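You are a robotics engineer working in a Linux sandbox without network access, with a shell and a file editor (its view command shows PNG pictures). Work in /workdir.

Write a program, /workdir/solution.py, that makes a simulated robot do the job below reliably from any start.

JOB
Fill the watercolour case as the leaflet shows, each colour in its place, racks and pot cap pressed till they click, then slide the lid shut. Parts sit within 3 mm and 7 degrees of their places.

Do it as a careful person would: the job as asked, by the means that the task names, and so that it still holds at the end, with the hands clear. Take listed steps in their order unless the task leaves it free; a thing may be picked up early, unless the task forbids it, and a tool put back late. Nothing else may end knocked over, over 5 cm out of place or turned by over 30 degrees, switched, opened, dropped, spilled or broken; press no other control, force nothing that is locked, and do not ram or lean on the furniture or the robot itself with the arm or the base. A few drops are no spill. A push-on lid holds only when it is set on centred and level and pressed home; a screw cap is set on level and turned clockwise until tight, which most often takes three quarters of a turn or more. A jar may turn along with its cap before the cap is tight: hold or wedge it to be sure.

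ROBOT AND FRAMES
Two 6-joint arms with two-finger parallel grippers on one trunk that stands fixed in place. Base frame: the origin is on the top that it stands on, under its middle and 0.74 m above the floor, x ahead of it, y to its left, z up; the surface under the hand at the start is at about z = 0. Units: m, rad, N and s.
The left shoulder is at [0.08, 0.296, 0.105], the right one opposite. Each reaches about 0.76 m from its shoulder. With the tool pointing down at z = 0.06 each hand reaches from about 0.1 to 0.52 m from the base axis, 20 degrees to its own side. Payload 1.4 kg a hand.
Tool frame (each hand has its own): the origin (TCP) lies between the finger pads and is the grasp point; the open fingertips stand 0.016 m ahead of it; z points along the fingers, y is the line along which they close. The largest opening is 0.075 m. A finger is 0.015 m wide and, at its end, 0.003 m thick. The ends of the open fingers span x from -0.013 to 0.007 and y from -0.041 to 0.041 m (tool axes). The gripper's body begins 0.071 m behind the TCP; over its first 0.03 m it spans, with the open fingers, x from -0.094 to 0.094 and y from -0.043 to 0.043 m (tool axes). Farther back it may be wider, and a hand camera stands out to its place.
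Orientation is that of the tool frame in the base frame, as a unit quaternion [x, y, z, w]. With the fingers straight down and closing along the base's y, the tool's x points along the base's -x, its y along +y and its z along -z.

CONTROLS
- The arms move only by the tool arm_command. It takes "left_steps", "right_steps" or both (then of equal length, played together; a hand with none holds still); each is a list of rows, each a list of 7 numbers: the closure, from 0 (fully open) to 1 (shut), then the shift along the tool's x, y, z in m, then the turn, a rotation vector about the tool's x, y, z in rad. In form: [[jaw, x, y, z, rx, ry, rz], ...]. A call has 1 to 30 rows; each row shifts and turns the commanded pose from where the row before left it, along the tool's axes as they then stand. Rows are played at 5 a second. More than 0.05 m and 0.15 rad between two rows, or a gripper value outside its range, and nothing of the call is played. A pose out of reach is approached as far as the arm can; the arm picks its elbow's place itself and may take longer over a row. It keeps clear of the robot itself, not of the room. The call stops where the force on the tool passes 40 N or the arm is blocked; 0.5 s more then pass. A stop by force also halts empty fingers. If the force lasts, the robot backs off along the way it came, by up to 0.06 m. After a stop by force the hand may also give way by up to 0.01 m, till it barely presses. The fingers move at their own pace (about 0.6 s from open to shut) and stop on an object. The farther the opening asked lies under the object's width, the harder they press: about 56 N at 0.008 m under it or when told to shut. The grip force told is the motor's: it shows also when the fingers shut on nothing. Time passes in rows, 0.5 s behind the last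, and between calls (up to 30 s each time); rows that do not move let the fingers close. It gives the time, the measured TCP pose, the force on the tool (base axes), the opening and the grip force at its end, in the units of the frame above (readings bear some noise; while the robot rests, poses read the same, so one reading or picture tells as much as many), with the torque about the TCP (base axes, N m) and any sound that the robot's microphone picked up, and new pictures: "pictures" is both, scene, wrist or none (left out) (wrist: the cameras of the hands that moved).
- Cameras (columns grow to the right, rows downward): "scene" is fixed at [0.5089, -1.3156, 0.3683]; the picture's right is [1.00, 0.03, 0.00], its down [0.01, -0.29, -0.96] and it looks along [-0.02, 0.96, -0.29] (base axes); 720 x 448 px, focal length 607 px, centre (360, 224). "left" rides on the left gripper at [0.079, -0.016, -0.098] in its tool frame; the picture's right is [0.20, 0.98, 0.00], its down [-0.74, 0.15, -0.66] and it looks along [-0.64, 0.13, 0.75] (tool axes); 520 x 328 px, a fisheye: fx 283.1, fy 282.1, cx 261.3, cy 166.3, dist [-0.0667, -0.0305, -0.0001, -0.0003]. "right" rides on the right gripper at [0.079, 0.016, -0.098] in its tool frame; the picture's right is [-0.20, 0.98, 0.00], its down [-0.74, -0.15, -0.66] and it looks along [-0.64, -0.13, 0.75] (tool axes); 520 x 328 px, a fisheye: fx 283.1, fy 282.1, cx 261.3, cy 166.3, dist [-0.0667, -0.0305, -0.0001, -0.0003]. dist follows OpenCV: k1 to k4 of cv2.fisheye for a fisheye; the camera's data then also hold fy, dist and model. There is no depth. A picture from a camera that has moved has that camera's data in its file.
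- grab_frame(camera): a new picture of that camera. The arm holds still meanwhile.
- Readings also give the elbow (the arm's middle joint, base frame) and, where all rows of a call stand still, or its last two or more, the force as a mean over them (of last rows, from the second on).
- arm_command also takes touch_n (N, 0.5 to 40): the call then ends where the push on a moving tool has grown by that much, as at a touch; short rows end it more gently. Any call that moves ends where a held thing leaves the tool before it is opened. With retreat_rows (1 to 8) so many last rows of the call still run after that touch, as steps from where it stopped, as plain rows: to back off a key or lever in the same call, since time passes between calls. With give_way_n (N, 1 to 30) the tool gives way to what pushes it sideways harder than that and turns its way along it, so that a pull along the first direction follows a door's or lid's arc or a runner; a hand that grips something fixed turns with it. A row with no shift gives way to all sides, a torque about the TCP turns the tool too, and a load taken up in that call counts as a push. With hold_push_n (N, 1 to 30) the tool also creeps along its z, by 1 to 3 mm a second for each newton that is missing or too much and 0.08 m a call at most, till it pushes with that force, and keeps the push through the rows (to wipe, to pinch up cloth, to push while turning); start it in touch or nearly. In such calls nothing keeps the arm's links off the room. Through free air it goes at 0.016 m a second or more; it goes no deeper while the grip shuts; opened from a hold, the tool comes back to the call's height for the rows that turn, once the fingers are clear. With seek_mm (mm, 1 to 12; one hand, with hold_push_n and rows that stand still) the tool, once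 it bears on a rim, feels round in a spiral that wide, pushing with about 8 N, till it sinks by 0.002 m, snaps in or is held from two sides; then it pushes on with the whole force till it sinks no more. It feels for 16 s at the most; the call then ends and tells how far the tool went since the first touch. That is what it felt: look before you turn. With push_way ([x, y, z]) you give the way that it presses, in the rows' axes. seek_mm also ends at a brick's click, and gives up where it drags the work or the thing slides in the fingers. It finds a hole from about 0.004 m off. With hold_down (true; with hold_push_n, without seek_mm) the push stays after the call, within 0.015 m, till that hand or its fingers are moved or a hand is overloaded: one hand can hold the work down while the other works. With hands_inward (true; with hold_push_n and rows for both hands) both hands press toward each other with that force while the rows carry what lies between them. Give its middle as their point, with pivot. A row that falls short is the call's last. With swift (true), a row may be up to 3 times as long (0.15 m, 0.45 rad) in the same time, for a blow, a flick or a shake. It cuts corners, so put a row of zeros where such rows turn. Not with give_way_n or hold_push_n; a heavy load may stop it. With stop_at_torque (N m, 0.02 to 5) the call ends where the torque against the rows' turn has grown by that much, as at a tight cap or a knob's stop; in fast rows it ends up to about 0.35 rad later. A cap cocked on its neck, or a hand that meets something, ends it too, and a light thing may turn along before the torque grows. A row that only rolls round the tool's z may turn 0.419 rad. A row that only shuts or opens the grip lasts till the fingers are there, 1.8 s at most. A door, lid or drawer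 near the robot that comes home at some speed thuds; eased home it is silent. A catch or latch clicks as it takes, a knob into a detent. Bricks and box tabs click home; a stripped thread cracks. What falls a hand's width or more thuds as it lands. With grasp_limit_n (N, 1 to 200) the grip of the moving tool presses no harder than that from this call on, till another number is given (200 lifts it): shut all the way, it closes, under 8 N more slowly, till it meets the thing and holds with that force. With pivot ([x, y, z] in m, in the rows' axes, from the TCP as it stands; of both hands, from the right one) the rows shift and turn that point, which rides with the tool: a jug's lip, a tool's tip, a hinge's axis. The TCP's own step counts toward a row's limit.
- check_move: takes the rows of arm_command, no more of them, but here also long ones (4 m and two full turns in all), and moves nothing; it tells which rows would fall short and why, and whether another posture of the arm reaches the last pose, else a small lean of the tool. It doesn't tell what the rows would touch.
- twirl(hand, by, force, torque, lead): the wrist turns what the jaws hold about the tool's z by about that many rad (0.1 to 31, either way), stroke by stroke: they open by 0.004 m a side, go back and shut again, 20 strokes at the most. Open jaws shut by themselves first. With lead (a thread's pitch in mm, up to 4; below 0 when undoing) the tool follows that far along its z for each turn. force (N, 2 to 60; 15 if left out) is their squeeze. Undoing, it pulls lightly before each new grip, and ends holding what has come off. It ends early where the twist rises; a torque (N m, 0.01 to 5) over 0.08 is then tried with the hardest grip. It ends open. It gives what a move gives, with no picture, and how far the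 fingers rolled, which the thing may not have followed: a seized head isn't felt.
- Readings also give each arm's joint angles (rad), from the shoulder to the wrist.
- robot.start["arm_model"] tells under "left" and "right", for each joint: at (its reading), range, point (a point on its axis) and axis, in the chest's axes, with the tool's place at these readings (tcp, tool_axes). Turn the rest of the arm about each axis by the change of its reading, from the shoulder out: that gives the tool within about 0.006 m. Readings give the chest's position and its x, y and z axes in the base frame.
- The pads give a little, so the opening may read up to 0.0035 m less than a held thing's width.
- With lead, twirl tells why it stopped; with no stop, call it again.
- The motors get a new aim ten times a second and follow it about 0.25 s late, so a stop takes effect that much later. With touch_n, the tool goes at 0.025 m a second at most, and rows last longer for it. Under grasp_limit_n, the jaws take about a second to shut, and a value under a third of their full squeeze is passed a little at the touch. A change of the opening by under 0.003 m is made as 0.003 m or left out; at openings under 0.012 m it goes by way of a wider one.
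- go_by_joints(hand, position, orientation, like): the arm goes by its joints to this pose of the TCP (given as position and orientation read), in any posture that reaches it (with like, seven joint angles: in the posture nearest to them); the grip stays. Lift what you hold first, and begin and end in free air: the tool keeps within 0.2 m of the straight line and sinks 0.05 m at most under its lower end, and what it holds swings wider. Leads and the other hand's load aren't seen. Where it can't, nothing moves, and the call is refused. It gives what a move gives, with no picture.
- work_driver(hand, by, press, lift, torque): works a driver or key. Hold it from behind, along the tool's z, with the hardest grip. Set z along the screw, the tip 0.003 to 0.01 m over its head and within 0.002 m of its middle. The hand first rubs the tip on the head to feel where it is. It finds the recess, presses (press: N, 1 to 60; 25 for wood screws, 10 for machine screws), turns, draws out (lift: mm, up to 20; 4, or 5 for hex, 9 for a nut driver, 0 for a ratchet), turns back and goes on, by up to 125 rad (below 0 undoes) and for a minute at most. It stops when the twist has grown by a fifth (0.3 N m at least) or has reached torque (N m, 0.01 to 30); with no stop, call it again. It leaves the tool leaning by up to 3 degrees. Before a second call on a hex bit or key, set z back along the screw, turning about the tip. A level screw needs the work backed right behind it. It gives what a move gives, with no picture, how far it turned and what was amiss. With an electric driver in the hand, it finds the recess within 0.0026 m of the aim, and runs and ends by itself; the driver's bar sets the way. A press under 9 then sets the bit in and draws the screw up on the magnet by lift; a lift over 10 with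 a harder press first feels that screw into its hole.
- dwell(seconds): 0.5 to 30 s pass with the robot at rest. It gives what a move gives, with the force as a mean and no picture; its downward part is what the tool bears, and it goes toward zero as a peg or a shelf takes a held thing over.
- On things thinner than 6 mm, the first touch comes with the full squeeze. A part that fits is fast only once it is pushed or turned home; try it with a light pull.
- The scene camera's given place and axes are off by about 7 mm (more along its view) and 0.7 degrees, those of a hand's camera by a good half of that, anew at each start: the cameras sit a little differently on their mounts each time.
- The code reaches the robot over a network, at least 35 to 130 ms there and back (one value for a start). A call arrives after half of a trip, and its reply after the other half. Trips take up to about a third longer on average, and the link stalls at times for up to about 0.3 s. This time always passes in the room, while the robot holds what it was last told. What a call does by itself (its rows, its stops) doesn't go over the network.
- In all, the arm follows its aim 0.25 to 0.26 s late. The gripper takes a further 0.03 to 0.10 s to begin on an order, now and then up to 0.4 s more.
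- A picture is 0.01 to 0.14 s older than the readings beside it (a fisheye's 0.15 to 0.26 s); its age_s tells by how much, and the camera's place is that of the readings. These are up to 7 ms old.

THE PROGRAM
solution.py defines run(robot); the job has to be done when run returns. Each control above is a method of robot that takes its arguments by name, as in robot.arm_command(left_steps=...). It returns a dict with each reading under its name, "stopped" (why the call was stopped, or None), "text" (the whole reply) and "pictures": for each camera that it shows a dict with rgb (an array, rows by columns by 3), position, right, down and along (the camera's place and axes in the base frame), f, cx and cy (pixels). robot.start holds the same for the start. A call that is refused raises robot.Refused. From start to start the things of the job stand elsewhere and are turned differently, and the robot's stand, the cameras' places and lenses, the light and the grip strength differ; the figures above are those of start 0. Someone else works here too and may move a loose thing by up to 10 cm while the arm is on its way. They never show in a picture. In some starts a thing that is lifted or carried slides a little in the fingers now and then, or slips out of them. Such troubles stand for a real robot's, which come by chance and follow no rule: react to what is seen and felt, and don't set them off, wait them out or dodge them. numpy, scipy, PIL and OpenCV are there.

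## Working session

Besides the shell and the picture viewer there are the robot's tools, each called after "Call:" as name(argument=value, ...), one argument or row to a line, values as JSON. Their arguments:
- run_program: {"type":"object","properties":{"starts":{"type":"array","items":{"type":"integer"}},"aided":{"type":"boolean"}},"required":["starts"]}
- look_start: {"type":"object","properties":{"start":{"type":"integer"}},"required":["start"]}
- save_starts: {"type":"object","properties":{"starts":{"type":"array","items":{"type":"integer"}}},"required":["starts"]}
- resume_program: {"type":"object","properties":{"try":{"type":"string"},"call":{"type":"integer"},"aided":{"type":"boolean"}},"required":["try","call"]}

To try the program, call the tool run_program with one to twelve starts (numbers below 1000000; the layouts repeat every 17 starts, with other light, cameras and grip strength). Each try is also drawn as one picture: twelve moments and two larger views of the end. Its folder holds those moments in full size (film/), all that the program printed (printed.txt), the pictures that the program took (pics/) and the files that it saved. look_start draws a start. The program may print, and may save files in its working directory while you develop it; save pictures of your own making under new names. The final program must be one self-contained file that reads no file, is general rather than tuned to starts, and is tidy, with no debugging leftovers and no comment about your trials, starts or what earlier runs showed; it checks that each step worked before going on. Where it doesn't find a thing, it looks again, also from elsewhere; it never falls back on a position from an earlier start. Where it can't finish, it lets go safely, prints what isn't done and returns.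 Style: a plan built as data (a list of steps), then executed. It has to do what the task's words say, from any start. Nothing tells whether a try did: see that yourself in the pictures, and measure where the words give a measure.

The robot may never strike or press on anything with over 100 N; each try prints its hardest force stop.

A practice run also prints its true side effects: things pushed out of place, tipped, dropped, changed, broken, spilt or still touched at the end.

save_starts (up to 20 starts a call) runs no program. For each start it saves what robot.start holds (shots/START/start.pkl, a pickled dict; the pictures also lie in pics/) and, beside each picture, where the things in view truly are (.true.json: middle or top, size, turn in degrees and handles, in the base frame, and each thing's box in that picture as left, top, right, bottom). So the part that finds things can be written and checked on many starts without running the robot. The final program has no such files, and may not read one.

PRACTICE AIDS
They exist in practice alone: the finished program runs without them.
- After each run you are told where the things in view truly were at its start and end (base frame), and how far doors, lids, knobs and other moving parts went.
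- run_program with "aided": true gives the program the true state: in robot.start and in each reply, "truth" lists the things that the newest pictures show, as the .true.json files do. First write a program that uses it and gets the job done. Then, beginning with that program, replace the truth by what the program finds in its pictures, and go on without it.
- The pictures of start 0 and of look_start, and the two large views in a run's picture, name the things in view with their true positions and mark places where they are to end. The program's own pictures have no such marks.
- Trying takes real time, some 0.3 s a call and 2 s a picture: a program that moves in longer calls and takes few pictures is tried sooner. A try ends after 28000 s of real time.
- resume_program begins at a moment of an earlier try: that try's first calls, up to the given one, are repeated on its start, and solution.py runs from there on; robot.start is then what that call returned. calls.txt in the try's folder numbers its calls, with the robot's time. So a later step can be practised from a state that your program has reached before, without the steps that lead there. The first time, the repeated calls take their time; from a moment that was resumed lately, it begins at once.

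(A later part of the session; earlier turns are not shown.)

```bash
cd /workdir; sed -i 's/goals\[np.argmax(\[min(self.high_gap(arm.outline(q)), HEADROOM) for q in goals\])\]/goals[np.argmax([min(self.high_gap(arm.outline(q)), 4 * HEADROOM) for q in goals])]/' src/g_room.py; grep -n "STEP\|TROUBLE\|OFF\|SEATED\|ways\|== \|put" runs/049_start9/notes.txt | cut -d: -f2- | cut -c1-150 | sed -n 20,120p
```

```text
134 ways 2 2.5
139 OFF [3.0 -4.0 2.0 | -0.8 -1.1 -0.4] [ 1.1 -0.1  5.8]
141 ways 2 2.5
146 OFF [3.0 -2.5 1.6 | -0.3 -0.5 -0.5] [ 2.3 -0.7  5.3]
148 TROUBLE warm rack the warm rack would not go in t1 196s
167 put [-1.0 0.3 4.7 | 0.1 0.1 -0.0]
171 STEP warm rack None
171 == warm rack left True cost 0.1 r 0.24 tilt 14>15 w 37 c 0.0
181 ways 2 2.6
186 OFF [-0.8 0.3 1.2 | 0.1 -0.3 -0.2] [5.1 0.1 4.4]
190 SEATED warm rack 0.93 [-0.3 0.0 0.3 | 0.2 -0.1 -0.2] 
196 STEP cool rack s2 255s
196 == cool rack left True cost 0.5 r 0.31 tilt 14>15 w 37 c 0.0
207 ways 0 3.0
212 OFF [0.4 -4.2 1.9 | -0.4 1.0 -0.1] [-2.9  1.1  1.5]
214 ways 0 3.0
219 OFF [0.4 -6.0 3.5 | -1.0 2.5 -0.2] [-2.9  3.   3.8]
221 ways 0 3.0
226 OFF [0.5 -2.0 3.9 | 0.2 2.6 -0.9] [-1.1  2.3  3.8]
228 ways 0 2.9
233 OFF [0.1 0.8 7.5 | 1.0 -0.4 -0.9] [-1.9  3.3 10.2]
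235 TROUBLE cool rack the cool rack would not go in t2 313s
254 put [0.1 1.1 4.5 | 0.4 0.2 -0.2]
258 STEP cool rack None
258 == cool rack left True cost 0.1 r 0.24 tilt 15>15 w 37 c 0.0
267 ways 0 2.9
272 OFF [0.2 0.7 4.7 | -0.2 4.8 -0.5] [-2.9  1.8  3.9]
274 ways 0 2.8
279 OFF [-1.1 -2.3 1.7 | -1.0 0.1 0.1] [-3.5  1.3  0.2]
281 ways 0 2.8
286 OFF [2.4 -1.9 1.5 | -0.8 -0.4 -0.0] [-2.8  1.1  0.7]
288 ways 0 2.8
293 OFF [0.2 -0.5 1.7 | -0.5 -0.1 -0.3] [-3.5  2.6  1.3]
297 SEATED cool rack 0.90 [0.2 -0.1 0.2 | 0.6 -0.4 -0.2] 
303 STEP yellow pan s3 390s
303 == yellow pan left True cost 0.2 r 0.29 tilt 20>0 w 30 c 0.0
313 ways 0 -1000.0
318 OFF [-9.2 11.8 8.4 | 2.4 3.5 12.0] [-0.4 -0.9 10.2]
320 ways 0 -1000.0
325 OFF [-7.4 21.0 27.8 | 3.2 -0.2 11.0] [-3.3 -1.  25.5]
327 ways 0 -1000.0
332 OFF [-8.6 21.0 27.3 | 3.2 0.5 11.6] [-2.4 -2.  25.5]
334 ways 0 -1000.0
339 OFF [-6.5 12.4 6.3 | 2.4 1.1 11.3] [ 1.2 -0.8  6.8]
341 TROUBLE yellow pan the yellow pan would not go in t3 459s
360 put [-2.4 -3.1 2.8 | -0.5 1.0 -0.1]
364 STEP yellow pan None
364 == yellow pan left True cost 0.5 r 0.30 tilt 15>15 w 30 c 0.0
373 ways 6 9.4
378 OFF [0.6 -0.2 1.8 | 0.9 -1.5 -0.2] [-2.7 -0.5 -0.3]
382 SEATED yellow pan 0.84 [0.2 -0.2 -0.2 | 0.6 4.0 -0.2] T(-1.2 -0.6 0.0 y0 t0)
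382 STEP orange pan s4 506s
382 == orange pan left True cost 0.4 r 0.38 tilt 8>8 w 30 c 0.0
391 ways 4 4.4
396 OFF [0.2 -2.2 6.6 | -0.3 -1.3 -0.1] [-2.5  0.   2.1]
398 ways 4 4.2
403 OFF [0.4 -0.4 0.9 | 0.6 -1.0 -0.1] [-3.6 -0.2 -0.6]
407 SEATED orange pan 0.82 [-0.9 -0.2 0.0 | -0.1 8.6 0.2] T(-1.9 -0.6 0.0 y0 t0)
407 STEP red pan s5 539s
407 == red pan left True cost 0.1 r 0.17 tilt 15>15 w 30 c 0.0
416 ways 4 3.7
421 OFF [0.8 -2.0 5.3 | -0.2 -2.1 -0.2] [-2.7  1.3  2.9]
423 ways 4 4.3
428 OFF [-1.2 -1.6 4.7 | -0.1 -1.2 -0.0] [-3.9  0.5  1. ]
432 SEATED red pan 0.86 [-0.8 -0.5 0.0 | 0.1 2.8 1.0] T(-3.6 -2.3 6.0 y0 t0)
432 STEP pink pan s6 572s
432 == pink pan left True cost 0.4 r 0.44 tilt 15>15 w 30 c 0.0
443 TROUBLE pink pan the hand did not get to the pan t4 588s
457 STEP pink pan None
457 == pink pan left True cost 1.6 r 0.44 tilt 14>15 w 30 c 1.2
464 TROUBLE pink pan the pan was not gripped t5 612s
478 STEP pink pan None
478 == pink pan left True cost 1.7 r 0.44 tilt 15>15 w 30 c 1.2
489 TROUBLE pink pan the hand did not get to the pan t6 640s
503 STEP pink pan None
503 == pink pan left False cost 0.1 r 0.44 tilt 7>8 w 30 c 0.0
519 put [-1.2 0.6 4.2 | 0.2 0.1 -0.4]
523 == pink pan left True cost 0.1 r 0.23 tilt 15>15 w 30 c 0.0
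533 ways 4 3.4
538 OFF [0.3 -0.1 1.1 | 0.8 1.8 -0.1] [-3.5  1.1 -0.5]
542 SEATED pink pan 0.81 [1.5 0.0 -0.2 | -0.1 -0.2 0.5] T(-0.1 -1.3 0.0 y-1 t0)
542 STEP purple pan s7 700s
542 == purple pan left True cost 0.1 r 0.26 tilt 7>8 w 30 c 0.0
553 TROUBLE purple pan the hand did not get to the pan t7 716s
569 STEP purple pan None
569 == purple pan left True cost 0.1 r 0.26 tilt 8>8 w 30 c 0.0
580 TROUBLE purple pan the hand did not get to the pan t8 743s
596 STEP purple pan None
596 == purple pan left True cost 1.3 r 0.26 tilt 8>8 w 30 c 1.2
607 TROUBLE purple pan the hand did not get to the pan t9 770s
623 STEP purple pan None
623 == purple pan left True cost 1.3 r 0.26 tilt 7>8 w 30 c 1.2
634 TROUBLE purple pan the hand did not get to the pan t10 797s
650 STEP purple pan None
650 == purple pan left True cost 1.3 r 0.26 tilt 8>8 w 30 c 1.2
661 TROUBLE purple pan the hand did not get to the pan t11 823s
677 STEP purple pan None
677 == purple pan left True cost 1.3 r 0.26 tilt 7>8 w 30 c 1.2
688 TROUBLE purple pan the hand did not get to the pan t12 852s
705 STEP purple pan None
705 == purple pan left True cost 0.3 r 0.26 tilt 22>23 w 30 c 0.0
```

```bash
cd /workdir; python - <<'E'
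from ed import *
# examine with its own noise and wire
cut('i_find','def examine(','def best_views','''def depth_noise(view, kind, T):
    """One picture tells a small part's distance only roughly."""
    ray = np.r_[unit(apply(T, kind.middle) - view.eye), 0, 0, 0]
    return np.outer(ray, ray) * (0.00003 / kind.half.max()) ** 2


def examine(kind, T, views, spread, wire=None, noise=VIEW_NOISE, **options):
    """A part as fitted near T in several views, scored by how well they bear it out."""
    doubt, scores, weights, tones = np.diag(np.square(spread)), [], [], []
    for view in views:
        error = noise + depth_noise(view, kind, T) * (wire is not None)
        found = fit(view, wire or kind.wire, T, doubt + error, (9, 6, 4, 2.5), paint_at(view, kind, T), **options)
        share = found.count / len((wire or kind.wire)(apply(inv(T), view.eye), T[2, :3]))
        if share < 0.3:
            continue
        scores.append(found.score)
        weights.append(share ** 2 * (0.05 + worth(view, apply(T, kind.middle))))
        tones.append(top_tone(view, kind, found.T))
        if found.score > 0.3:
            T = nudge(T, doubt @ np.linalg.solve(doubt + error, between(T, found.T)))
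            doubt = np.linalg.inv(np.linalg.inv(doubt) + np.linalg.solve(np.eye(6) + found.info @ error, found.info))
    tones = [tone for tone in tones if tone is not None]
    return Part(kind, T, np.dot(scores, weights) / (sum(weights) + 0.02), np.median(tones, 0) if tones else None)


''')
cut('k_handler','    """A fit in one close picture','    found = fit(view, wire, T, doubt + noise','''    """A fit in one close picture."""
    noise = depth_noise(view, kind, T)
''')
sub('k_handler','hidden=lambda points, eye: behind(*(apply(inv(self.room.case.T), p) for p in (points, eye)), CASE_WALLS[:4]))','hidden=self.room.behind_walls)')
sub('g_room','''    def ground(self''','''    def behind_walls(self, points, eye):
        return behind(apply(inv(self.case.T), points), apply(inv(self.case.T), eye), CASE_WALLS[:4])

    def in_case(self, part):
        return box_distance(apply(inv(self.case.T), part.middle)[:2], -CASE_KIND.half[:2], CASE_KIND.half[:2]) < 0

    def ground(self''')
sub('k_handler','''        room.parts = [part for part in room.parts if part.seat is not None or part in held or not within(part.middle, 0.17)]''',
'''        room.parts = [part for part in room.parts if part.seat is not None or part in held or room.in_case(part) or not within(part.middle, 0.17)]''')
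sub('k_handler','''    def spot_case(self, view):
        """The case's pose as a picture has it."""''','''    def spot_case(self, view, reach=0.01):
        """The case's pose as a picture has it, if that is within reach of the last one."""''')
sub('k_handler','''        found = max((fit(view, wire, T, (0.003, 0.003, 0.003, 0.01, 0.01, 0.02), (6, 4, 2.5))
                     for T in (room.case.T, sweep(view, wire, room.case.T, 0.01, 3, 0.1))), key=lambda found: found.score)
''','''        fits = [fit(view, wire, T, (0.003, 0.003, 0.003, 0.01, 0.01, 0.02), (6, 4, 2.5))
                for T in (room.case.T, sweep(view, wire, room.case.T, reach, 300 * reach, 0.1))]
        found = fits[fits[1].score > fits[0].score + 0.03]
''')
sub('k_handler','''    def survey(self):''','''    def look_round(self, arm, point, views):
        """A picture of a point from another side than the views have it from; None if the arm has no such pose."""
        room = self.room
        tools = pose(point) @ rot_z(heading(point - arm.root)) @ SLANTS @ shift(z=-0.085)
        rays = unit(apply(tools, arm.mount[:3, 3]) - point)
        apart = np.min([np.full(len(rays), 0.5)] + [norm(rays - unit(view.eye - point)) for view in views], 0)
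        q = inverse(arm.root, tools)
        able = (arm.slack(q) > 0.05) & (rays[:, 2] > 0.6)
        able[able] = room.clearance(arm, q[able], arm.gap) > 0.012
        worths = apart + 0.8 * rays[:, 2] - 0.06 * np.abs(q - arm.q).max(1)
        return self.go(arm, tools[able][worths[able].argmax()]) if able.any() else None

    def survey(self):''')
sub('d_arm','''        self.read(self.robot.go_by_joints(hand=self.name, position=T[:3, 3].tolist(), like=list(self.reply[self.name + "_joint angles"]),
                                          orientation=Rotation.from_matrix(T[:3, :3]).as_quat().tolist()))
        self.aim, self.synced = aim, True
''','''        with suppress(self.robot.Refused):
            self.read(self.robot.go_by_joints(hand=self.name, position=T[:3, 3].tolist(), like=list(self.reply[self.name + "_joint angles"]),
                                              orientation=Rotation.from_matrix(T[:3, :3]).as_quat().tolist()))
            self.aim, self.synced = aim, True
''')
sub('a_geometry','from copy import copy','from contextlib import suppress\nfrom copy import copy')
# seats want more room at the joints
sub('j_grasps','def tool_costs(room, arm, tools, opening, boxes):','def tool_costs(room, arm, tools, opening, boxes, leeway=0.02):')
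sub('j_grasps','(slack > 0.02) & (tilt','(slack > leeway) & (tilt')
sub('j_grasps','def grasp_costs(room, arm, part, T, boxes, taking, snug=0.0):','def grasp_costs(room, arm, part, T, boxes, taking, seating=False):')
sub('j_grasps','grasp.opening - snug for','grasp.opening - 0.004 * seating for')
sub('j_grasps','tool_costs(room, arm, tools[openings == opening], opening, boxes)','tool_costs(room, arm, tools[openings == opening], opening, boxes, 0.14 if seating else 0.02)')
sub('j_grasps','def options(T, taking, skip=(), snug=0.0):','def options(T, taking, skip=(), seating=False):')
sub('j_grasps','boxes, taking, snug) for arm','boxes, taking, seating) for arm')
sub('j_grasps','options(seat, False, beneath, 0.004)','options(seat, False, beneath, True)')
# worker
sub('l_worker','''            if move.last:
                return self.insert(part, move, step)
            self.put(part, move)
        raise Trouble(f"the {step.name} could not be brought near")
''','''            if not move.last:
                self.put(part, move)
            elif self.insert(part, move, step):
                return part
        raise Trouble(f"the {step.name} could not be brought home")
''')
cut('l_worker','    def insert(self','    def nudge_in','''    def insert(self, part, move, step):
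        """Lead a held part into its seat; False if pictures from two sides then show it beside it."""
        arm, room = move.arm, self.room
        equal = inv(room.case.T @ step.T) @ move.end
        step.way(self, arm, step, equal, self.go(arm, hover(move.end @ inv(arm.hold))))
        views = [self.draw_back(arm)]
        if part.kind is LID_KIND:
            return True
        views.append(self.look_round(arm, part.middle, views))
        if not self.sits(part, step.T @ equal, self.aligned(views), step.leeway):
            return False
        if step.click:
            self.press(arm, part.T @ inv(equal), step)
            note("PRESSED", truth(part.kind.name, np.array(step.seat) + part.kind.middle / MM))
        part.seat = step.T @ equal
        room.put_case(room.case.T)
        return True

    def aligned(self, views):
        """Views of the case, shifted so that they agree on its place."""
        views = [copy(view) for view in views if view is not None]
        for view, case in zip(views, [self.spot_case(view) for view in views]):
            view.T = self.room.case.T @ inv(case) @ view.T
        return views

    def sits(self, part, seat, views, leeway):
        """Whether aligned views show a part in its seat, or over it by leeway mm at most."""
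        kind, room = part.kind, self.room
        wanted, top = room.case.T @ seat, kind.middle + kind.half * UP
        found = examine(kind, wanted, views, (0.003, 0.003, 0.005, 0.1, 0.1, 0.1), kind.upper_wire, ALIGNED_NOISE, hidden=room.behind_walls)
        off = apply(found.T, top) - apply(wanted, top)
        note("SITS", part.colour or kind.name, "%.2f" % found.score, np.r_[off @ room.case.T[:3, :3], between(wanted, found.T)[3:] @ room.case.T[:3, :3]],
             "apart %.2f" % norm(unit(views[0].eye - part.middle) - unit(views[-1].eye - part.middle)), truth(kind.name, apply(seat, kind.middle) / MM))
        if found.score < 0.35:
            raise Trouble(f"the {kind.name} is not to be seen in its place")
        part.T = found.T
        return norm(off[:2]) < 0.0025 and off[2] < MM * leeway

    def seated_off(self, arm, step, equal):
        """By a picture, the nudge from a seat to the held part."""
        view = self.room.look(arm)
        self.spot_held(arm, view)
        off = between(np.eye(4), inv(self.spot_case(view, 0.003) @ step.T) @ view.tool @ arm.hold @ inv(equal))
        note("OFF", off, arm.force, truth(step.kind.name, np.array(step.seat) + step.kind.middle / MM))
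        return off

    def corner_in(self, arm, step, equal, view):
        """Draw a rack's low corner over the floor till it catches in the corner of its shallow recess, and lay the rack flat."""
        y = -np.sign(step.seat[1])
        for x in (1, -1) * 3:
            self.spot_held(arm, view)
            seat, corner = self.spot_case(view) @ step.T, step.kind.half * (x, y, 0)

            def lead(station, lean, *forces, **options):
                """Bring the corner to a station, in mm toward the recess's corner, with forces that way."""
                T = pose(corner + MM * np.multiply(station, (x, y, 1))) @ rot(lean * DEG * np.array([-8 * y, 4 * x, 0])) @ pose(-corner)
                arm.glide(seat @ T @ equal @ inv(arm.hold), point=apply(arm.hold @ inv(equal), corner),
                          forces=np.multiply(forces or [NO_FORCE], (x, y, 1)) @ seat[:3, :3].T, **options)

            lead((-5, -7, 24), 1, still=0)
            lead((-5, -7, 6), 1, still=0)
            lead((-5, -7, 0), 1, NO_FORCE, (0, 0, -1), pace=0.003)
            lead((1, -6, 0), 1, (0.85, 0, -1), pace=0.002, still=0)
            lead((1, 1, 0), 1, (0.85, 0.85, -1), pace=0.002)
            lead((0.5, 0.5, 0), 0, (0.25, 0.25, -1.4), pace=0.004, still=2)
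            if np.abs(self.seated_off(arm, step, equal)[:2]).max() < 0.0013:
                return self.let_go(arm, arm.grasp.width + 0.011)
            view = self.draw_back(arm)
        raise Trouble(f"the {step.name} would not go in")

    def tilt_in(self, arm, step, equal, view):
        """Lead a pan into its cell with one corner first."""
        room, part, tried = self.room, arm.held, np.zeros(8)
        for _ in range(5):
            self.spot_held(arm, view)
            case = self.spot_case(view)
            ways, worths = entries(step)
            ways = case @ ways @ equal @ inv(arm.hold)
            load = np.c_[apply(arm.hold, part.kind.rim), np.zeros(len(part.kind.rim))]
            boxes = [box for box in room.boxes([part]) if (box[0][2, 3] + MM * box[2][2]) > MM * (step.seat[2] + step.rim + 1.5)]
            q = inverse(arm.root, ways)
            gaps = [room.clearance(arm, q[:, [0, 1, 2, -1]], arm.gap, None, boxes).min(1) + 0.002,
                    room.low_gap(placed(ways[:, :3], load), boxes).min(1) - 0.0015]
            gaps = np.where(arm.slack(q).min(1) > 0.01, np.min(gaps, 0), -1)
            best = (np.minimum(gaps, 0.004) + 0.1 * gaps + worths - 0.001 * tried).argmax()
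            note("ways", best, "%.1f" % (gaps[best] / MM))
            if gaps[best] < -0.002:
                break
            way, tried[best] = ways[best, :-1], tried[best] + 1
            arm.glide(*way[:2], still=0)
            arm.glide(way[2], pace=0.006)
            arm.glide(*shift(z=between(way[2], arm.tool)[2] + 0.0003) @ way[3:5], pace=0.005)
            arm.glide(*way[5:], pace=0.008, still=2)
            off = self.seated_off(arm, step, equal)
            if norm(off[:2]) < 0.002 and off[2] < 0.0035:
                return self.let_go(arm, arm.grasp.width + 0.011)
            view = self.draw_back(arm)
        raise Trouble(f"the {step.name} would not go in")

''')
cut('l_worker','    def press(self','        for force in (6','''    def press(self, arm, T, step):
        """Press on a part at T with the shut fingers till it clicks."""
        room, point, arm.opening = self.room, apply(T, MM * np.array(step.click)), 0
        tools = pose(point) @ rot_z(heading(point - arm.root)) @ SLANTS
        tools = tools @ pose(-fingertip(tools))
        costs = tool_costs(room, arm, shift(z=0.003) @ tools, 0, room.boxes([part for part in room.parts if part.seat is None]))
        touch, before = tools[costs.argmin()], room.case.T
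        touch = self.spot_case(self.go(arm, hover(touch))) @ inv(before) @ touch
        arm.glide(hover(touch, 0.012), shift(z=-0.001) @ touch)
''')
sub('l_worker','''    click: tuple = None     # where on the part to press it home, in mm
''','''    click: tuple = None     # where on the part to press it home, in mm
    leeway: float = 2.5     # how far over its seat the part may seem to be once it is let go, in mm
''')
sub('l_worker','NUDGE_HEIGHT = 0.030','NUDGE_HEIGHT = 0.030\nALIGNED_NOISE = np.diag([0.0003] * 3 + [0.03, 0.03, 0.01]) ** 2')
sub('l_worker','The ways to lead a rack or pan into its seat','The ways to lead a pan into its seat')
sub('m_plan','RACK_KIND, Worker.tilt_in','RACK_KIND, Worker.corner_in')
sub('m_plan','Worker.nudge_in, (*POT_SEAT, 12.4), 6),','Worker.nudge_in, (*POT_SEAT, 12.4), 6, leeway=4),')
sub('m_plan','click=(0, 0, CAP[1])),','click=(0, 0, CAP[1]), leeway=9),')
sub('k_handler','''    def draw_back(self, arm):
        arm.glide(hover(arm.tool, 0.015), hover(arm.tool), still=2)
''','''    def draw_back(self, arm):
        arm.glide(hover(arm.tool, 0.015), hover(arm.tool), still=2)
''')
E
grep -h "cap" runs/03[0-9]*/notes.txt runs/04[0-8]*/notes.txt | grep -i "SEATED\|PRESSED" | head; grep -h -A12 "SEATED pot cap\|SEATED cap" runs/04[0-8]*/notes.txt | cut -c1-160 | head -40
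```

```text
(no output)
```

```bash
cd /workdir; grep -il "cap" runs/0[34]*/printed.txt runs/0[34]*/notes.txt 2>/dev/null | head -20; grep -h -i -B8 -A10 "snap" runs/03[0-9]*/printed.txt | cut -c1-170 | grep -i -B10 -A12 "cap" | head -70
```

```text
runs/036_start9/notes.txt
runs/037_start9/notes.txt
```

```bash
cd /workdir; for r in 036 037 038 039; do echo == $r; cut -c1-170 runs/${r}_start9/notes.txt | tail -32; done | head -120
```

```text
== 036
347   >> left joints allow a turn about the tool's z of: [2.269, -2.443]
348   >> right joints allow a turn about the tool's z of: [2.094, -2.094]
349 cap [] []
350   >> right joints allow a turn about the tool's z of: [2.094, -2.094]
350 touch [0.2 -0.9 4.1 | -0.3 -0.4 -0.0] [ 2.4 -0.7  9. ]
351   >> right joints allow a turn about the tool's z of: [1.92, -2.269]
351 moved [-16.7 27.3 4.0 | -0.4 -1.0 0.4] [-0.3 -4.6  6.1] [] []
352   >> right joints allow a turn about the tool's z of: [1.92, -2.269]
353 end []
354   >> right joints allow a turn about the tool's z of: [2.094, -2.094]
355 cap [] []
356   >> right joints allow a turn about the tool's z of: [2.094, -2.094]
356 touch [-1.4 -0.2 4.0 | -0.3 0.2 0.1] [ 1.6  1.7 12.4]
357   >> right joints allow a turn about the tool's z of: [2.269, -1.92]
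357 moved [12.5 -16.9 3.6 | 3.3 1.2 -0.5] [0.4 4.9 8.6] [] []
358   >> right joints allow a turn about the tool's z of: [2.269, -1.92]
359 end []
== 037
381 miss [-2.4 1.0 1.6 | -0.6 -0.4 -0.2]
382 miss [-2.2 0.8 0.3 | -0.4 -0.3 -0.2]
383 gap 42.9 16.9 [-1.4  1.1  0. ]
386 held score 0.57 n 44 [1.0 -1.2 -1.1 | -0.1 -8.9 -0.0]
386 case score 0.78 n 231 [-0.4 -0.2 0.8 | 0.0 -0.1 -0.0]
386 sweeps [1.2 3. ]
387 down [-0.3 -0.9 -1.2 | 0.4 -0.0 -0.1] 
389 open 
392 case score 0.81 n 283 [0.7 2.8 0.6 | 0.3 -0.2 0.3]
392 SEATED 0.85 [-0.4 -0.2 1.5 | -0.2 -2.4 -0.0] 
395 press 6 [0.9 -1.5 -0.8 | -0.0 0.2 -0.1] [-1.2 -0.1  7.1]
396   >> heard: snap
396 press 12 [0.8 -1.5 -2.8 | -0.0 0.4 -0.1] [ 0.2  0.4 13.8]
397 PRESSED 
397 CHECKPOINT s16
397 == brush left True
399 spot brush None ['0.67', '0.66'] [1.7 -0.0 -2.0 | -0.5 -0.0 -0.1]
400 feel: seen -2.2 felt [4.3 4.3] [-1.4 -4.5 12.6]
401 spot brush None ['0.54'] [-1.6 -2.3 0.1 | -0.2 0.1 0.1]
401 miss [2.9 1.9 -0.6 | 0.1 0.6 0.3]
402 miss [2.2 2.2 -1.3 | -0.0 0.5 -0.0]
403 miss [-0.2 2.2 -1.1 | 0.1 0.3 0.0]
404 gap 7.4 41.4 [0.1 1.5 0.2]
407 held score 0.84 n 31 [-0.0 1.4 0.4 | -0.0 -1.2 0.3]
407 case score 0.81 n 420 [-0.9 -2.3 1.1 | -0.1 0.3 -0.2]
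409 lay T(1.7 -1.9 20.0 y0 t5) [ 0.3 -0.1  1.1]
409 held score 0.37 n 31 [-0.0 -0.4 -0.8 | -0.0 2.2 -0.4]
409 case score 0.86 n 367 [-0.3 -0.1 0.6 | 0.1 0.3 0.1]
411 lay T(-0.2 -3.1 6.0 y0 t6) [1.4 0.9 2.4]
415 case score 0.73 n 461 [1.1 -0.8 1.1 | -0.2 0.1 -0.0]
415 SEATED 0.42 [0.6 -0.4 1.3 | -1.0 5.8 1.2] T(1.5 -4.1 1.0 y3 t19)
415 CHECKPOINT s17
== 038
397 == brush left True
399 spot brush None ['0.64', '0.66'] [0.6 2.3 1.7 | 0.7 0.1 0.5]
400 feel: seen 1.6 felt [4.6 4.6] [-0.7 -3.7 10. ]
401 spot brush None ['0.50'] [-2.3 0.2 0.1 | -0.3 -0.1 -0.1]
401 miss [-2.4 1.5 6.1 | 0.3 0.6 0.2]
402 miss [-2.4 1.4 3.9 | -0.0 0.2 -0.0]
403 miss [-2.0 1.8 1.9 | -0.1 0.1 0.0]
404 miss [0.5 0.6 2.7 | 0.1 0.6 0.3]
405 miss [0.0 1.0 1.9 | 0.1 0.5 0.2]
406 miss [-0.1 1.4 1.8 | 0.1 0.4 0.2]
407 gap 7.4 44.8 [0.3 1.3 2.7]
410 held score 0.32 n 32 [0.0 -1.1 0.9 | 0.0 0.0 0.1]
410 case score 0.83 n 421 [-0.7 -2.1 1.1 | -0.0 0.2 -0.2]
412 case score 0.85 n 369 [-0.3 0.1 0.4 | 0.2 0.3 0.1]
413 lay [[-0.8 -2.2  0.9]
 [-0.8 -1.8  1. ]] T(1.3 -0.5 0.0 y0 t5) [0.4 0.8 0.7]
415 case score 0.90 n 381 [0.6 -0.3 1.4 | 0.3 0.3 -0.1]
416 lay [[ 0.2 -2.2  0.4]
 [ 0.2 -1.8  0.7]] T(2.7 -0.1 1.0 y0 t5) [0.3 0.1 0.4]
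418 case score 0.86 n 389 [0.0 -1.0 1.5 | -0.0 0.2 0.0]
419 lay [[ 0.  -1.5  1.5]
 [ 0.  -1.1  1.6]] T(2.7 -0.1 2.0 y0 t5) [-0.2  0.6  1.3]
423 case score 0.72 n 445 [0.1 1.2 1.2 | 0.1 0.3 0.1]
423 SEATED 0.51 [-2.1 -0.7 0.1 | -0.3 -1.1 -0.1] T(2.7 -0.1 -3.0 y0 t11)
423 CHECKPOINT s17
== 039
401 miss [-1.9 1.9 6.0 | -0.1 0.8 -0.4]
402 miss [-1.4 2.0 3.0 | -0.3 0.3 0.2]
403 miss [0.1 0.4 3.1 | 0.1 0.5 0.3]
404 miss [-0.5 1.7 1.7 | -0.1 0.3 0.1]
405 miss [-0.2 1.0 2.3 | 0.1 0.3 0.1]
406 miss [-1.2 2.0 0.5 | 0.1 0.3 0.1]
407 gap 7.4 43.1 [0.9 0.3 3.9]
410 case score 0.70 n 413 [-0.4 -2.4 1.5 | 0.2 0.3 -0.3]
412 case score 0.84 n 397 [-0.1 0.4 1.0 | 0.3 0.2 0.3]
413 lay [[-3.5 -1.5  1.4]
 [-3.5 -1.5  1.2]] T(1.9 0.4 0.0 y0 t35) [1.6 2.3 1.9]
415 case score 0.69 n 408 [1.3 -1.2 1.8 | 0.0 0.1 -0.1]
416 lay [[-2.6 -1.   0.9]
 [-2.6 -0.6  0.7]] T(3.6 -0.7 1.0 y0 t36) [-0.6  1.1  1.6]
420 case score 0.80 n 359 [0.4 1.0 1.7 | 0.3 0.2 0.1]
420 SEATED 0.75 [2.1 -0.2 1.6 | -0.7 3.1 -0.7] T(3.6 -0.7 0.0 y0 t34)
420 CHECKPOINT s17
420 drag case 36 36 left
422 case score 0.84 n 328 [-1.2 -0.1 0.0 | 0.4 0.2 -0.2]
424 gap 9.9
430 case score 0.86 n 296 [-0.0 0.6 1.8 | -0.6 0.0 0.2]
430 CHECKPOINT placed
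430 [np.float64(-0.15475531072458937), np.float64(0.3658265867606256)]
433 spot lid None ['0.75'] [-0.6 -2.9 1.9 | 0.5 -0.2 2.3]
434 feel: seen 2.7 felt [14.3 14.3] [ 2.7  0.4 13.8]
435 spot lid None ['0.57'] [-0.1 -3.8 -1.7 | -0.6 -0.1 -0.3]
435 miss [-1.8 1.0 3.1 | 0.5 -0.8 -0.0]
436 miss [-0.6 -0.8 -0.6 | -0.0 -0.1 -0.2]
437 gap 13.4 59.3 [-0.5 -1.  -0.6]
439 held score 0.53 n 101 [-2.7 -0.3 -0.9 | -0.4 -0.1 0.2]
441 held score 0.60 n 100 [-3.6 -0.4 2.3 | 0.5 -0.4 -0.7]
441 case score 0.40 n 10 [0.2 1.2 2.5 | 0.1 -0.1 0.2]
```

```bash
cd /workdir; python lst.py 9 | cut -c1-60 | head -30; python - <<'E'
from ed import *
sub('m_plan','leeway=9','leeway=5')
sub('k_handler','if part.drags > 4 or part.kind in (WELL_KIND, POT_KIND, BRUSH_KIND):','if part.drags > 4 or part.kind in (WELL_KIND, POT_KIND, BRUSH_KIND) or room.in_case(part):')
sub('d_arm','''        self.motor, self.reply = motor, reply
''','''        self.motor, self.reply = motor, reply
        self.clicks += "snap" in (reply.get("heard") or "")
''')
sub('d_arm','self.motor, self.way = None, np.zeros(6)','self.motor, self.way, self.clicks = None, np.zeros(6), 0')
cut('l_worker','        arm.glide(hover(touch, 0.012), shift(z=-0.001) @ touch)','    def make_room','''        arm.glide(hover(touch, 0.012), shift(z=-0.001) @ touch)
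        for force in (6, 12, 17, 22, 28):
            if not arm.clicks:
                arm.push(-force * UP, pace=0.01, still=2)
                note("press", force, between(touch, arm.tool), arm.force, arm.reply.get("heard"))
        arm.push(NO_FORCE, pace=0.01)
        arm.glide(hover(touch), still=2)
        if not arm.clicks:
            raise Trouble("there was no click")

''')
sub('l_worker','''        equal = inv(room.case.T @ step.T) @ move.end
''','''        equal, arm.clicks = inv(room.case.T @ step.T) @ move.end, 0
''')
sub('m_plan','''        except (Trouble, worker.robot.Refused) as trouble:
''','''        except Exception as trouble:
            note("EXC", "" if isinstance(trouble, Trouble) else traceback.format_exc(limit=-3))
''')
E
./build.sh dev.py x20.py; python -c "import solution"
```

```text
--- 9
mixing well (117 -51 9 y151)(254 -13 15 y78); paint pan (132
```

Call:
run_program(
  starts=[9,0,7,1,3,4],
  aided=true,
)

```text
start 9: the program ran to its end; ended at 1360 s after 645 calls; force stops 0; side effects: paints base is still touched; picture: runs/053_start9/film.png
truly, at the start (base frame, m): watercolour case middle [0.352, 0.247, 0.026], turned 31.0 degrees; paint pan middle [0.197, 0.564, 0.012], turned -104.0 degrees; paint pan middle [0.349, 0.553, 0.013], turned 13.0 degrees; paint pan middle [0.203, 0.408, 0.013], turned 91.0 degrees; paint pan middle [0.376, 0.617, 0.013], turned -70.0 degrees; paint pan middle [0.272, 0.468, 0.013], turned -49.0 degrees; paint pan middle [0.508, 0.417, 0.013], turned -50.0 degrees; paint pan middle [0.204, 0.655, 0.013], turned -19.0 degrees; paint pan middle [0.453, 0.657, 0.013], turned -177.0 degrees; paint pan middle [0.132, 0.432, 0.007], turned -85.0 degrees; paint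 pan middle [0.407, 0.492, 0.013], turned -74.0 degrees; mixing well middle [0.254, -0.013, 0.015], turned 78.0 degrees; mixing well middle [0.117, -0.051, 0.009], turned 151.0 degrees; rinsing pot middle [0.131, -0.177, 0.012], turned 52.0 degrees; travel brush middle [0.307, -0.071, 0.018], turned -90.0 degrees; sliding lid middle [0.433, -0.031, 0.025], turned 89.0 degrees
truly, at the end (base frame, m): watercolour case middle [0.353, 0.246, 0.026], turned 31.0 degrees; paint pan middle [0.263, 0.221, 0.021], turned -149.0 degrees; paint pan middle [0.283, 0.234, 0.021], turned 31.0 degrees; paint pan middle [0.304, 0.246, 0.021], turned 32.0 degrees; paint pan middle [0.324, 0.259, 0.021], turned -149.0 degrees; paint pan middle [0.346, 0.271, 0.021], turned -149.0 degrees; paint pan middle [0.291, 0.177, 0.021], turned -149.0 degrees; paint pan middle [0.31, 0.189, 0.021], turned -149.0 degrees; paint pan middle [0.331, 0.201, 0.021], turned -148.0 degrees; paint pan middle [0.351, 0.214, 0.021], turned -148.0 degrees; paint pan middle [0.372, 0.227, 0.021], turned -148.0 degrees; mixing well middle [0.424, 0.254, 0.021], turned 113.0 degrees; mixing well middle [0.456, 0.273, 0.021], turned -105.0 degrees; rinsing pot middle [0.41, 0.312, 0.024], turned -51.0 degrees; travel brush middle [0.318, 0.224, 0.031], turned 31.0 degrees; sliding lid middle [0.432, -0.031, 0.025], turned 89.0 degrees
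brush: the brush was not gripped
brush: the brush is not where it was
brush: the brush is not where it was
brush: the brush is not where it was
brush: the brush was not gripped
brush: the brush is not where it was
brush: the hand did not get to the brush
LEFT ['brush', 'fetch the lid', 'put the boards back'] calls 645 clock 1360.4 real 951

start 0: the program ran to its end; ended at 1133 s after 624 calls; force stops 0; side effects: paints left is still touched; picture: runs/053_start0/film.png
truly, at the start (base frame, m): watercolour case middle [0.394, -0.317, 0.026], turned 71.0 degrees; paint pan middle [0.171, -0.229, 0.013], turned 55.0 degrees; paint pan middle [0.207, -0.104, 0.013], turned -45.0 degrees; paint pan middle [0.194, -0.061, 0.013], turned 137.0 degrees; paint pan middle [0.209, -0.199, 0.013], turned -113.0 degrees; paint pan middle [0.206, 0.014, 0.013], turned 133.0 degrees; paint pan middle [0.161, -0.294, 0.007], turned -25.0 degrees; paint pan middle [0.255, 0.076, 0.013], turned 75.0 degrees; paint pan middle [0.109, -0.178, 0.013], turned -159.0 degrees; paint pan middle [0.156, -0.003, 0.013], turned -171.0 degrees; mixing well middle [0.504, -0.503, 0.015], turned -45.0 degrees; mixing well middle [0.708, -0.622, 0.015], turned 32.0 degrees; rinsing pot middle [0.52, -0.76, 0.012], turned -139.0 degrees; travel brush middle [0.621, -0.54, 0.018], turned -45.0 degrees; sliding lid middle [0.698, -0.462, 0.025], turned -45.0 degrees; pan rack middle [0.308, -0.004, 0.011], turned -45.0 degrees
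truly, at the end (base frame, m): watercolour case middle [0.394, -0.317, 0.026], turned 71.0 degrees; paint pan middle [0.355, -0.348, 0.021], turned -110.0 degrees; paint pan middle [0.363, -0.325, 0.021], turned -109.0 degrees; paint pan middle [0.371, -0.303, 0.021], turned 71.0 degrees; paint pan middle [0.389, -0.411, 0.021], turned 70.0 degrees; paint pan middle [0.255, 0.077, 0.013], turned 75.0 degrees; paint pan middle [0.109, -0.177, 0.013], turned -159.0 degrees; paint pan middle [0.156, -0.002, 0.013], turned -171.0 degrees; mixing well middle [0.504, -0.503, 0.015], turned -45.0 degrees; mixing well middle [0.708, -0.622, 0.015], turned 32.0 degrees; rinsing pot middle [0.52, -0.76, 0.012], turned -139.0 degrees; travel brush middle [0.621, -0.54, 0.018], turned -45.0 degrees; sliding lid middle [0.698, -0.462, 0.025], turned -45.0 degrees; pan rack middle [0.404, -0.365, 0.015], turned -109.0 degrees; pan rack middle [0.355, -0.348, 0.015], turned -109.0 degrees; pot cap middle [0.502, -0.588, 0.009], turned -79.0 degrees
yellow pan: the pan was not gripped
red pan: the red pan would not go in
blue pan: the blue pan would not go in
green pan: the hand did not get to the pan
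green pan: the hand did not get to the pan
green pan: the hand did not get to the pan
green pan: the hand did not get to the pan
green pan: the hand did not get to the pan
green pan: the hand did not get to the pan
green pan: the hand did not get to the pan
LEFT ['green pan', 'brown pan', 'black pan'] calls 624 clock 1132.7 real 663

start 7: the program ran to its end; ended at 2641 s after 1348 calls; force stops 0; side effects: paints blue is still touched; picture: runs/053_start7/film.png
truly, at the start (base frame, m): watercolour case middle [0.316, -0.227, 0.026], turned -113.0 degrees; paint pan middle [0.232, 0.203, 0.013], turned -27.0 degrees; paint pan middle [0.286, -0.01, 0.013], turned 93.0 degrees; paint pan middle [0.172, -0.015, 0.013], turned -32.0 degrees; paint pan middle [0.469, 0.126, 0.011], turned -54.0 degrees; paint pan middle [0.168, 0.176, 0.013], turned 179.0 degrees; paint pan middle [0.407, 0.177, 0.013], turned 117.0 degrees; paint pan middle [0.161, 0.135, 0.013], turned -96.0 degrees; paint pan middle [0.292, 0.145, 0.013], turned 29.0 degrees; paint pan middle [0.093, 0.0, 0.007], turned 17.0 degrees; paint pan middle [0.348, -0.036, 0.013], turned 176.0 degrees; mixing well middle [0.04, -0.422, 0.009], turned -58.0 degrees; mixing well middle [0.204, -0.523, 0.015], turned 150.0 degrees; rinsing pot middle [0.206, -0.592, 0.018], turned -12.0 degrees; travel brush middle [0.257, -0.521, 0.018], turned -90.0 degrees; sliding lid middle [0.409, -0.597, 0.025], turned 114.0 degrees
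truly, at the end (base frame, m): watercolour case middle [0.315, -0.226, 0.026], turned -113.0 degrees; paint pan middle [0.375, -0.153, 0.021], turned -112.0 degrees; paint pan middle [0.365, -0.175, 0.021], turned 67.0 degrees; paint pan middle [0.356, -0.196, 0.024], turned -113.0 degrees; paint pan middle [0.346, -0.22, 0.021], turned -113.0 degrees; paint pan middle [0.337, -0.242, 0.021], turned -113.0 degrees; paint pan middle [0.32, -0.151, 0.079], turned 65.0 degrees; paint pan middle [0.162, 0.135, 0.013], turned -96.0 degrees; paint pan middle [0.292, 0.145, 0.013], turned 29.0 degrees; paint pan middle [0.084, -0.008, 0.007], turned 21.0 degrees; paint pan middle [0.348, -0.036, 0.013], turned 176.0 degrees; mixing well middle [0.04, -0.422, 0.009], turned -58.0 degrees; mixing well middle [0.204, -0.523, 0.015], turned 150.0 degrees; rinsing pot middle [0.206, -0.592, 0.018], turned -12.0 degrees; travel brush middle [0.257, -0.521, 0.018], turned -90.0 degrees; sliding lid middle [0.409, -0.597, 0.025], turned 114.0 degrees
yellow pan: the yellow pan would not go in
yellow pan: the yellow pan would not go in
yellow pan: the yellow pan would not go in
pink pan: the pink pan would not go in
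pink pan: the pink pan would not go in
purple pan: the pan is not where it was
purple pan: the pan was not gripped
purple pan: the pan is not where it was
purple pan: the purple pan would not go in
blue pan: the case is not where it was
blue pan: the blue pan would not go in
blue pan: the pan was not gripped
blue pan: the blue pan would not go in
blue pan: the case is not where it was
blue pan: the blue pan would not go in
blue pan: the blue pan would not go in
LEFT ['blue pan', 'teal pan', 'green pan'] calls 1348 clock 2640.9 real 1590

start 1: the program ran to its end; ended at 1280 s after 751 calls; force stops 0; side effects: none; picture: runs/053_start1/film.png
truly, at the start (base frame, m): watercolour case middle [0.386, -0.365, 0.026], turned 29.0 degrees; paint pan middle [0.141, -0.054, 0.013], turned 134.0 degrees; paint pan middle [0.401, -0.018, 0.011], turned 112.0 degrees; paint pan middle [0.174, -0.086, 0.013], turned -141.0 degrees; paint pan middle [0.384, -0.127, 0.01], turned 61.0 degrees; paint pan middle [0.11, -0.178, 0.013], turned -142.0 degrees; paint pan middle [0.319, 0.061, 0.01], turned 45.0 degrees; paint pan middle [0.245, 0.094, 0.013], turned -80.0 degrees; paint pan middle [0.116, -0.361, 0.007], turned -34.0 degrees; paint pan middle [0.338, -0.147, 0.013], turned -176.0 degrees; mixing well middle [0.441, -0.592, 0.009], turned -121.0 degrees; mixing well middle [0.703, -0.658, 0.012], turned 138.0 degrees; rinsing pot middle [0.454, -0.706, 0.012], turned 125.0 degrees; travel brush middle [0.621, -0.54, 0.018], turned -45.0 degrees; sliding lid middle [0.741, -0.525, 0.025], turned 136.0 degrees; pan rack middle [0.308, -0.004, 0.011], turned -45.0 degrees
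truly, at the end (base frame, m): watercolour case middle [0.386, -0.364, 0.026], turned 29.0 degrees; paint pan middle [0.294, -0.385, 0.021], turned 29.0 degrees; paint pan middle [0.315, -0.374, 0.021], turned -151.0 degrees; paint pan middle [0.337, -0.362, 0.021], turned -151.0 degrees; paint pan middle [0.358, -0.351, 0.021], turned 29.0 degrees; paint pan middle [0.378, -0.339, 0.021], turned -151.0 degrees; paint pan middle [0.317, -0.432, 0.024], turned 28.0 degrees; paint pan middle [0.341, -0.419, 0.021], turned -151.0 degrees; paint pan middle [0.361, -0.407, 0.021], turned -151.0 degrees; paint pan middle [0.382, -0.396, 0.021], turned 29.0 degrees; paint pan middle [0.403, -0.385, 0.021], turned -151.0 degrees; mixing well middle [0.456, -0.36, 0.021], turned 82.0 degrees; mixing well middle [0.703, -0.658, 0.012], turned 138.0 degrees; rinsing pot middle [0.454, -0.706, 0.012], turned 125.0 degrees; travel brush middle [0.621, -0.54, 0.018], turned -45.0 degrees; sliding lid middle [0.741, -0.525, 0.025], turned 136.0 degrees
blue pan: the right arm can't reach
blue pan: the pan was not gripped
teal pan: the teal pan would not go in
teal pan: the teal pan would not go in
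brown pan: the pan is not where it was
brown pan: the hand did not get to the pan
brown pan: the pan was not gripped
outer well: the outer well is out of reach
outer well: the outer well is out of reach
outer well: the outer well is out of reach
outer well: the outer well is out of reach
outer well: the outer well is out of reach
outer well: the outer well is out of reach
outer well: the outer well is out of reach
LEFT ['outer well', 'pot', 'pot cap'] calls 751 clock 1279.5 real 725

start 3: the program ran to its end; ended at 1986 s after 1081 calls; force stops 0; side effects: none; picture: runs/053_start3/film.png
truly, at the start (base frame, m): watercolour case middle [0.377, -0.387, 0.026], turned 80.0 degrees; paint pan middle [0.122, -0.066, 0.013], turned -157.0 degrees; paint pan middle [0.231, 0.055, 0.013], turned 62.0 degrees; paint pan middle [0.156, -0.324, 0.007], turned -60.0 degrees; paint pan middle [0.357, 0.009, 0.011], turned 31.0 degrees; paint pan middle [0.023, -0.109, 0.011], turned -95.0 degrees; paint pan middle [0.34, -0.156, 0.013], turned 108.0 degrees; paint pan middle [0.156, -0.245, 0.012], turned 139.0 degrees; paint pan middle [0.111, -0.003, 0.007], turned -48.0 degrees; paint pan middle [0.192, -0.273, 0.013], turned 91.0 degrees; paint pan middle [0.385, -0.114, 0.013], turned -3.0 degrees; mixing well middle [0.575, -0.668, 0.009], turned -138.0 degrees; mixing well middle [0.558, -0.551, 0.015], turned -45.0 degrees; rinsing pot middle [0.466, -0.706, 0.012], turned 101.0 degrees; travel brush middle [0.629, -0.543, 0.018], turned -45.0 degrees; sliding lid middle [0.773, -0.526, 0.023], turned -52.0 degrees
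truly, at the end (base frame, m): watercolour case middle [0.378, -0.387, 0.026], turned 80.0 degrees; paint pan middle [0.337, -0.471, 0.021], turned 80.0 degrees; paint pan middle [0.341, -0.447, 0.021], turned 80.0 degrees; paint pan middle [0.345, -0.424, 0.021], turned -100.0 degrees; paint pan middle [0.349, -0.4, 0.021], turned -102.0 degrees; paint pan middle [0.353, -0.377, 0.021], turned 80.0 degrees; paint pan middle [0.388, -0.48, 0.021], turned 79.0 degrees; paint pan middle [0.392, -0.457, 0.021], turned -100.0 degrees; paint pan middle [0.397, -0.433, 0.021], turned -99.0 degrees; paint pan middle [0.4, -0.409, 0.021], turned 80.0 degrees; paint pan middle [0.404, -0.386, 0.021], turned 80.0 degrees; mixing well middle [0.424, -0.292, 0.021], turned -175.0 degrees; mixing well middle [0.418, -0.329, 0.021], turned 65.0 degrees; rinsing pot middle [0.364, -0.301, 0.024], turned 168.0 degrees; travel brush middle [0.372, -0.428, 0.031], turned 80.0 degrees; sliding lid middle [0.774, -0.526, 0.023], turned -52.0 degrees
orange pan: the orange pan would not go in
red pan: the red pan would not go in
purple pan: the purple pan would not go in
blue pan: the blue pan would not go in
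teal pan: the teal pan would not go in
outer well: the well is not where it was
outer well: the well is not where it was
brush: the brush is not where it was
brush: the brush is not where it was
brush: the brush is not where it was
brush: the brush is not where it was
brush: the hand did not get to the brush
brush: the brush is not where it was
brush: the brush is not where it was
LEFT ['brush', 'fetch the lid', 'put the boards back'] calls 1081 clock 1986.3 real 1223

start 4: the program ran to its end; ended at 1661 s after 864 calls; force stops 0; side effects: none; picture: runs/053_start4/film.png
truly, at the start (base frame, m): watercolour case middle [0.37, -0.366, 0.026], turned -62.0 degrees; paint pan middle [0.113, -0.042, 0.013], turned -13.0 degrees; paint pan middle [0.268, 0.104, 0.012], turned 152.0 degrees; paint pan middle [0.049, -0.103, 0.013], turned -104.0 degrees; paint pan middle [0.18, 0.004, 0.013], turned 41.0 degrees; paint pan middle [0.176, -0.262, 0.011], turned -175.0 degrees; paint pan middle [0.224, 0.066, 0.013], turned -121.0 degrees; paint pan middle [0.107, -0.115, 0.013], turned -57.0 degrees; paint pan middle [0.199, -0.103, 0.013], turned 35.0 degrees; paint pan middle [0.146, -0.071, 0.013], turned -72.0 degrees; paint pan middle [0.235, -0.134, 0.013], turned -174.0 degrees; mixing well middle [0.54, -0.551, 0.015], turned 135.0 degrees; mixing well middle [0.608, -0.612, 0.015], turned 54.0 degrees; rinsing pot middle [0.51, -0.763, 0.012], turned 55.0 degrees; travel brush middle [0.638, -0.549, 0.018], turned -44.0 degrees; sliding lid middle [0.715, -0.47, 0.025], turned -44.0 degrees
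truly, at the end (base frame, m): watercolour case middle [0.431, -0.643, 0.026], turned 135.0 degrees; paint pan middle [0.476, -0.725, 0.021], turned 135.0 degrees; paint pan middle [0.459, -0.708, 0.021], turned -45.0 degrees; paint pan middle [0.442, -0.691, 0.021], turned -45.0 degrees; paint pan middle [0.425, -0.674, 0.021], turned 135.0 degrees; paint pan middle [0.408, -0.657, 0.021], turned 135.0 degrees; paint pan middle [0.514, -0.688, 0.021], turned -44.0 degrees; paint pan middle [0.496, -0.671, 0.021], turned -44.0 degrees; paint pan middle [0.479, -0.654, 0.021], turned 136.0 degrees; paint pan middle [0.462, -0.637, 0.021], turned -44.0 degrees; paint pan middle [0.444, -0.621, 0.021], turned -44.0 degrees; mixing well middle [0.406, -0.576, 0.021], turned -18.0 degrees; mixing well middle [0.379, -0.549, 0.021], turned -172.0 degrees; rinsing pot middle [0.352, -0.604, 0.024], turned -172.0 degrees; travel brush middle [0.46, -0.671, 0.031], turned 135.0 degrees; sliding lid middle [0.441, -0.626, 0.058], turned -44.0 degrees
orange pan: the pan is not where it was
purple pan: the hand did not get to the pan
purple pan: the pan was not gripped
outer well: the well is not where it was
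lid: the right arm can't reach
lid: the case would not go where it is wanted
lid: the case is out of reach
shut the lid: the lid is not where it was
LEFT [] calls 864 clock 1660.6 real 1026
```

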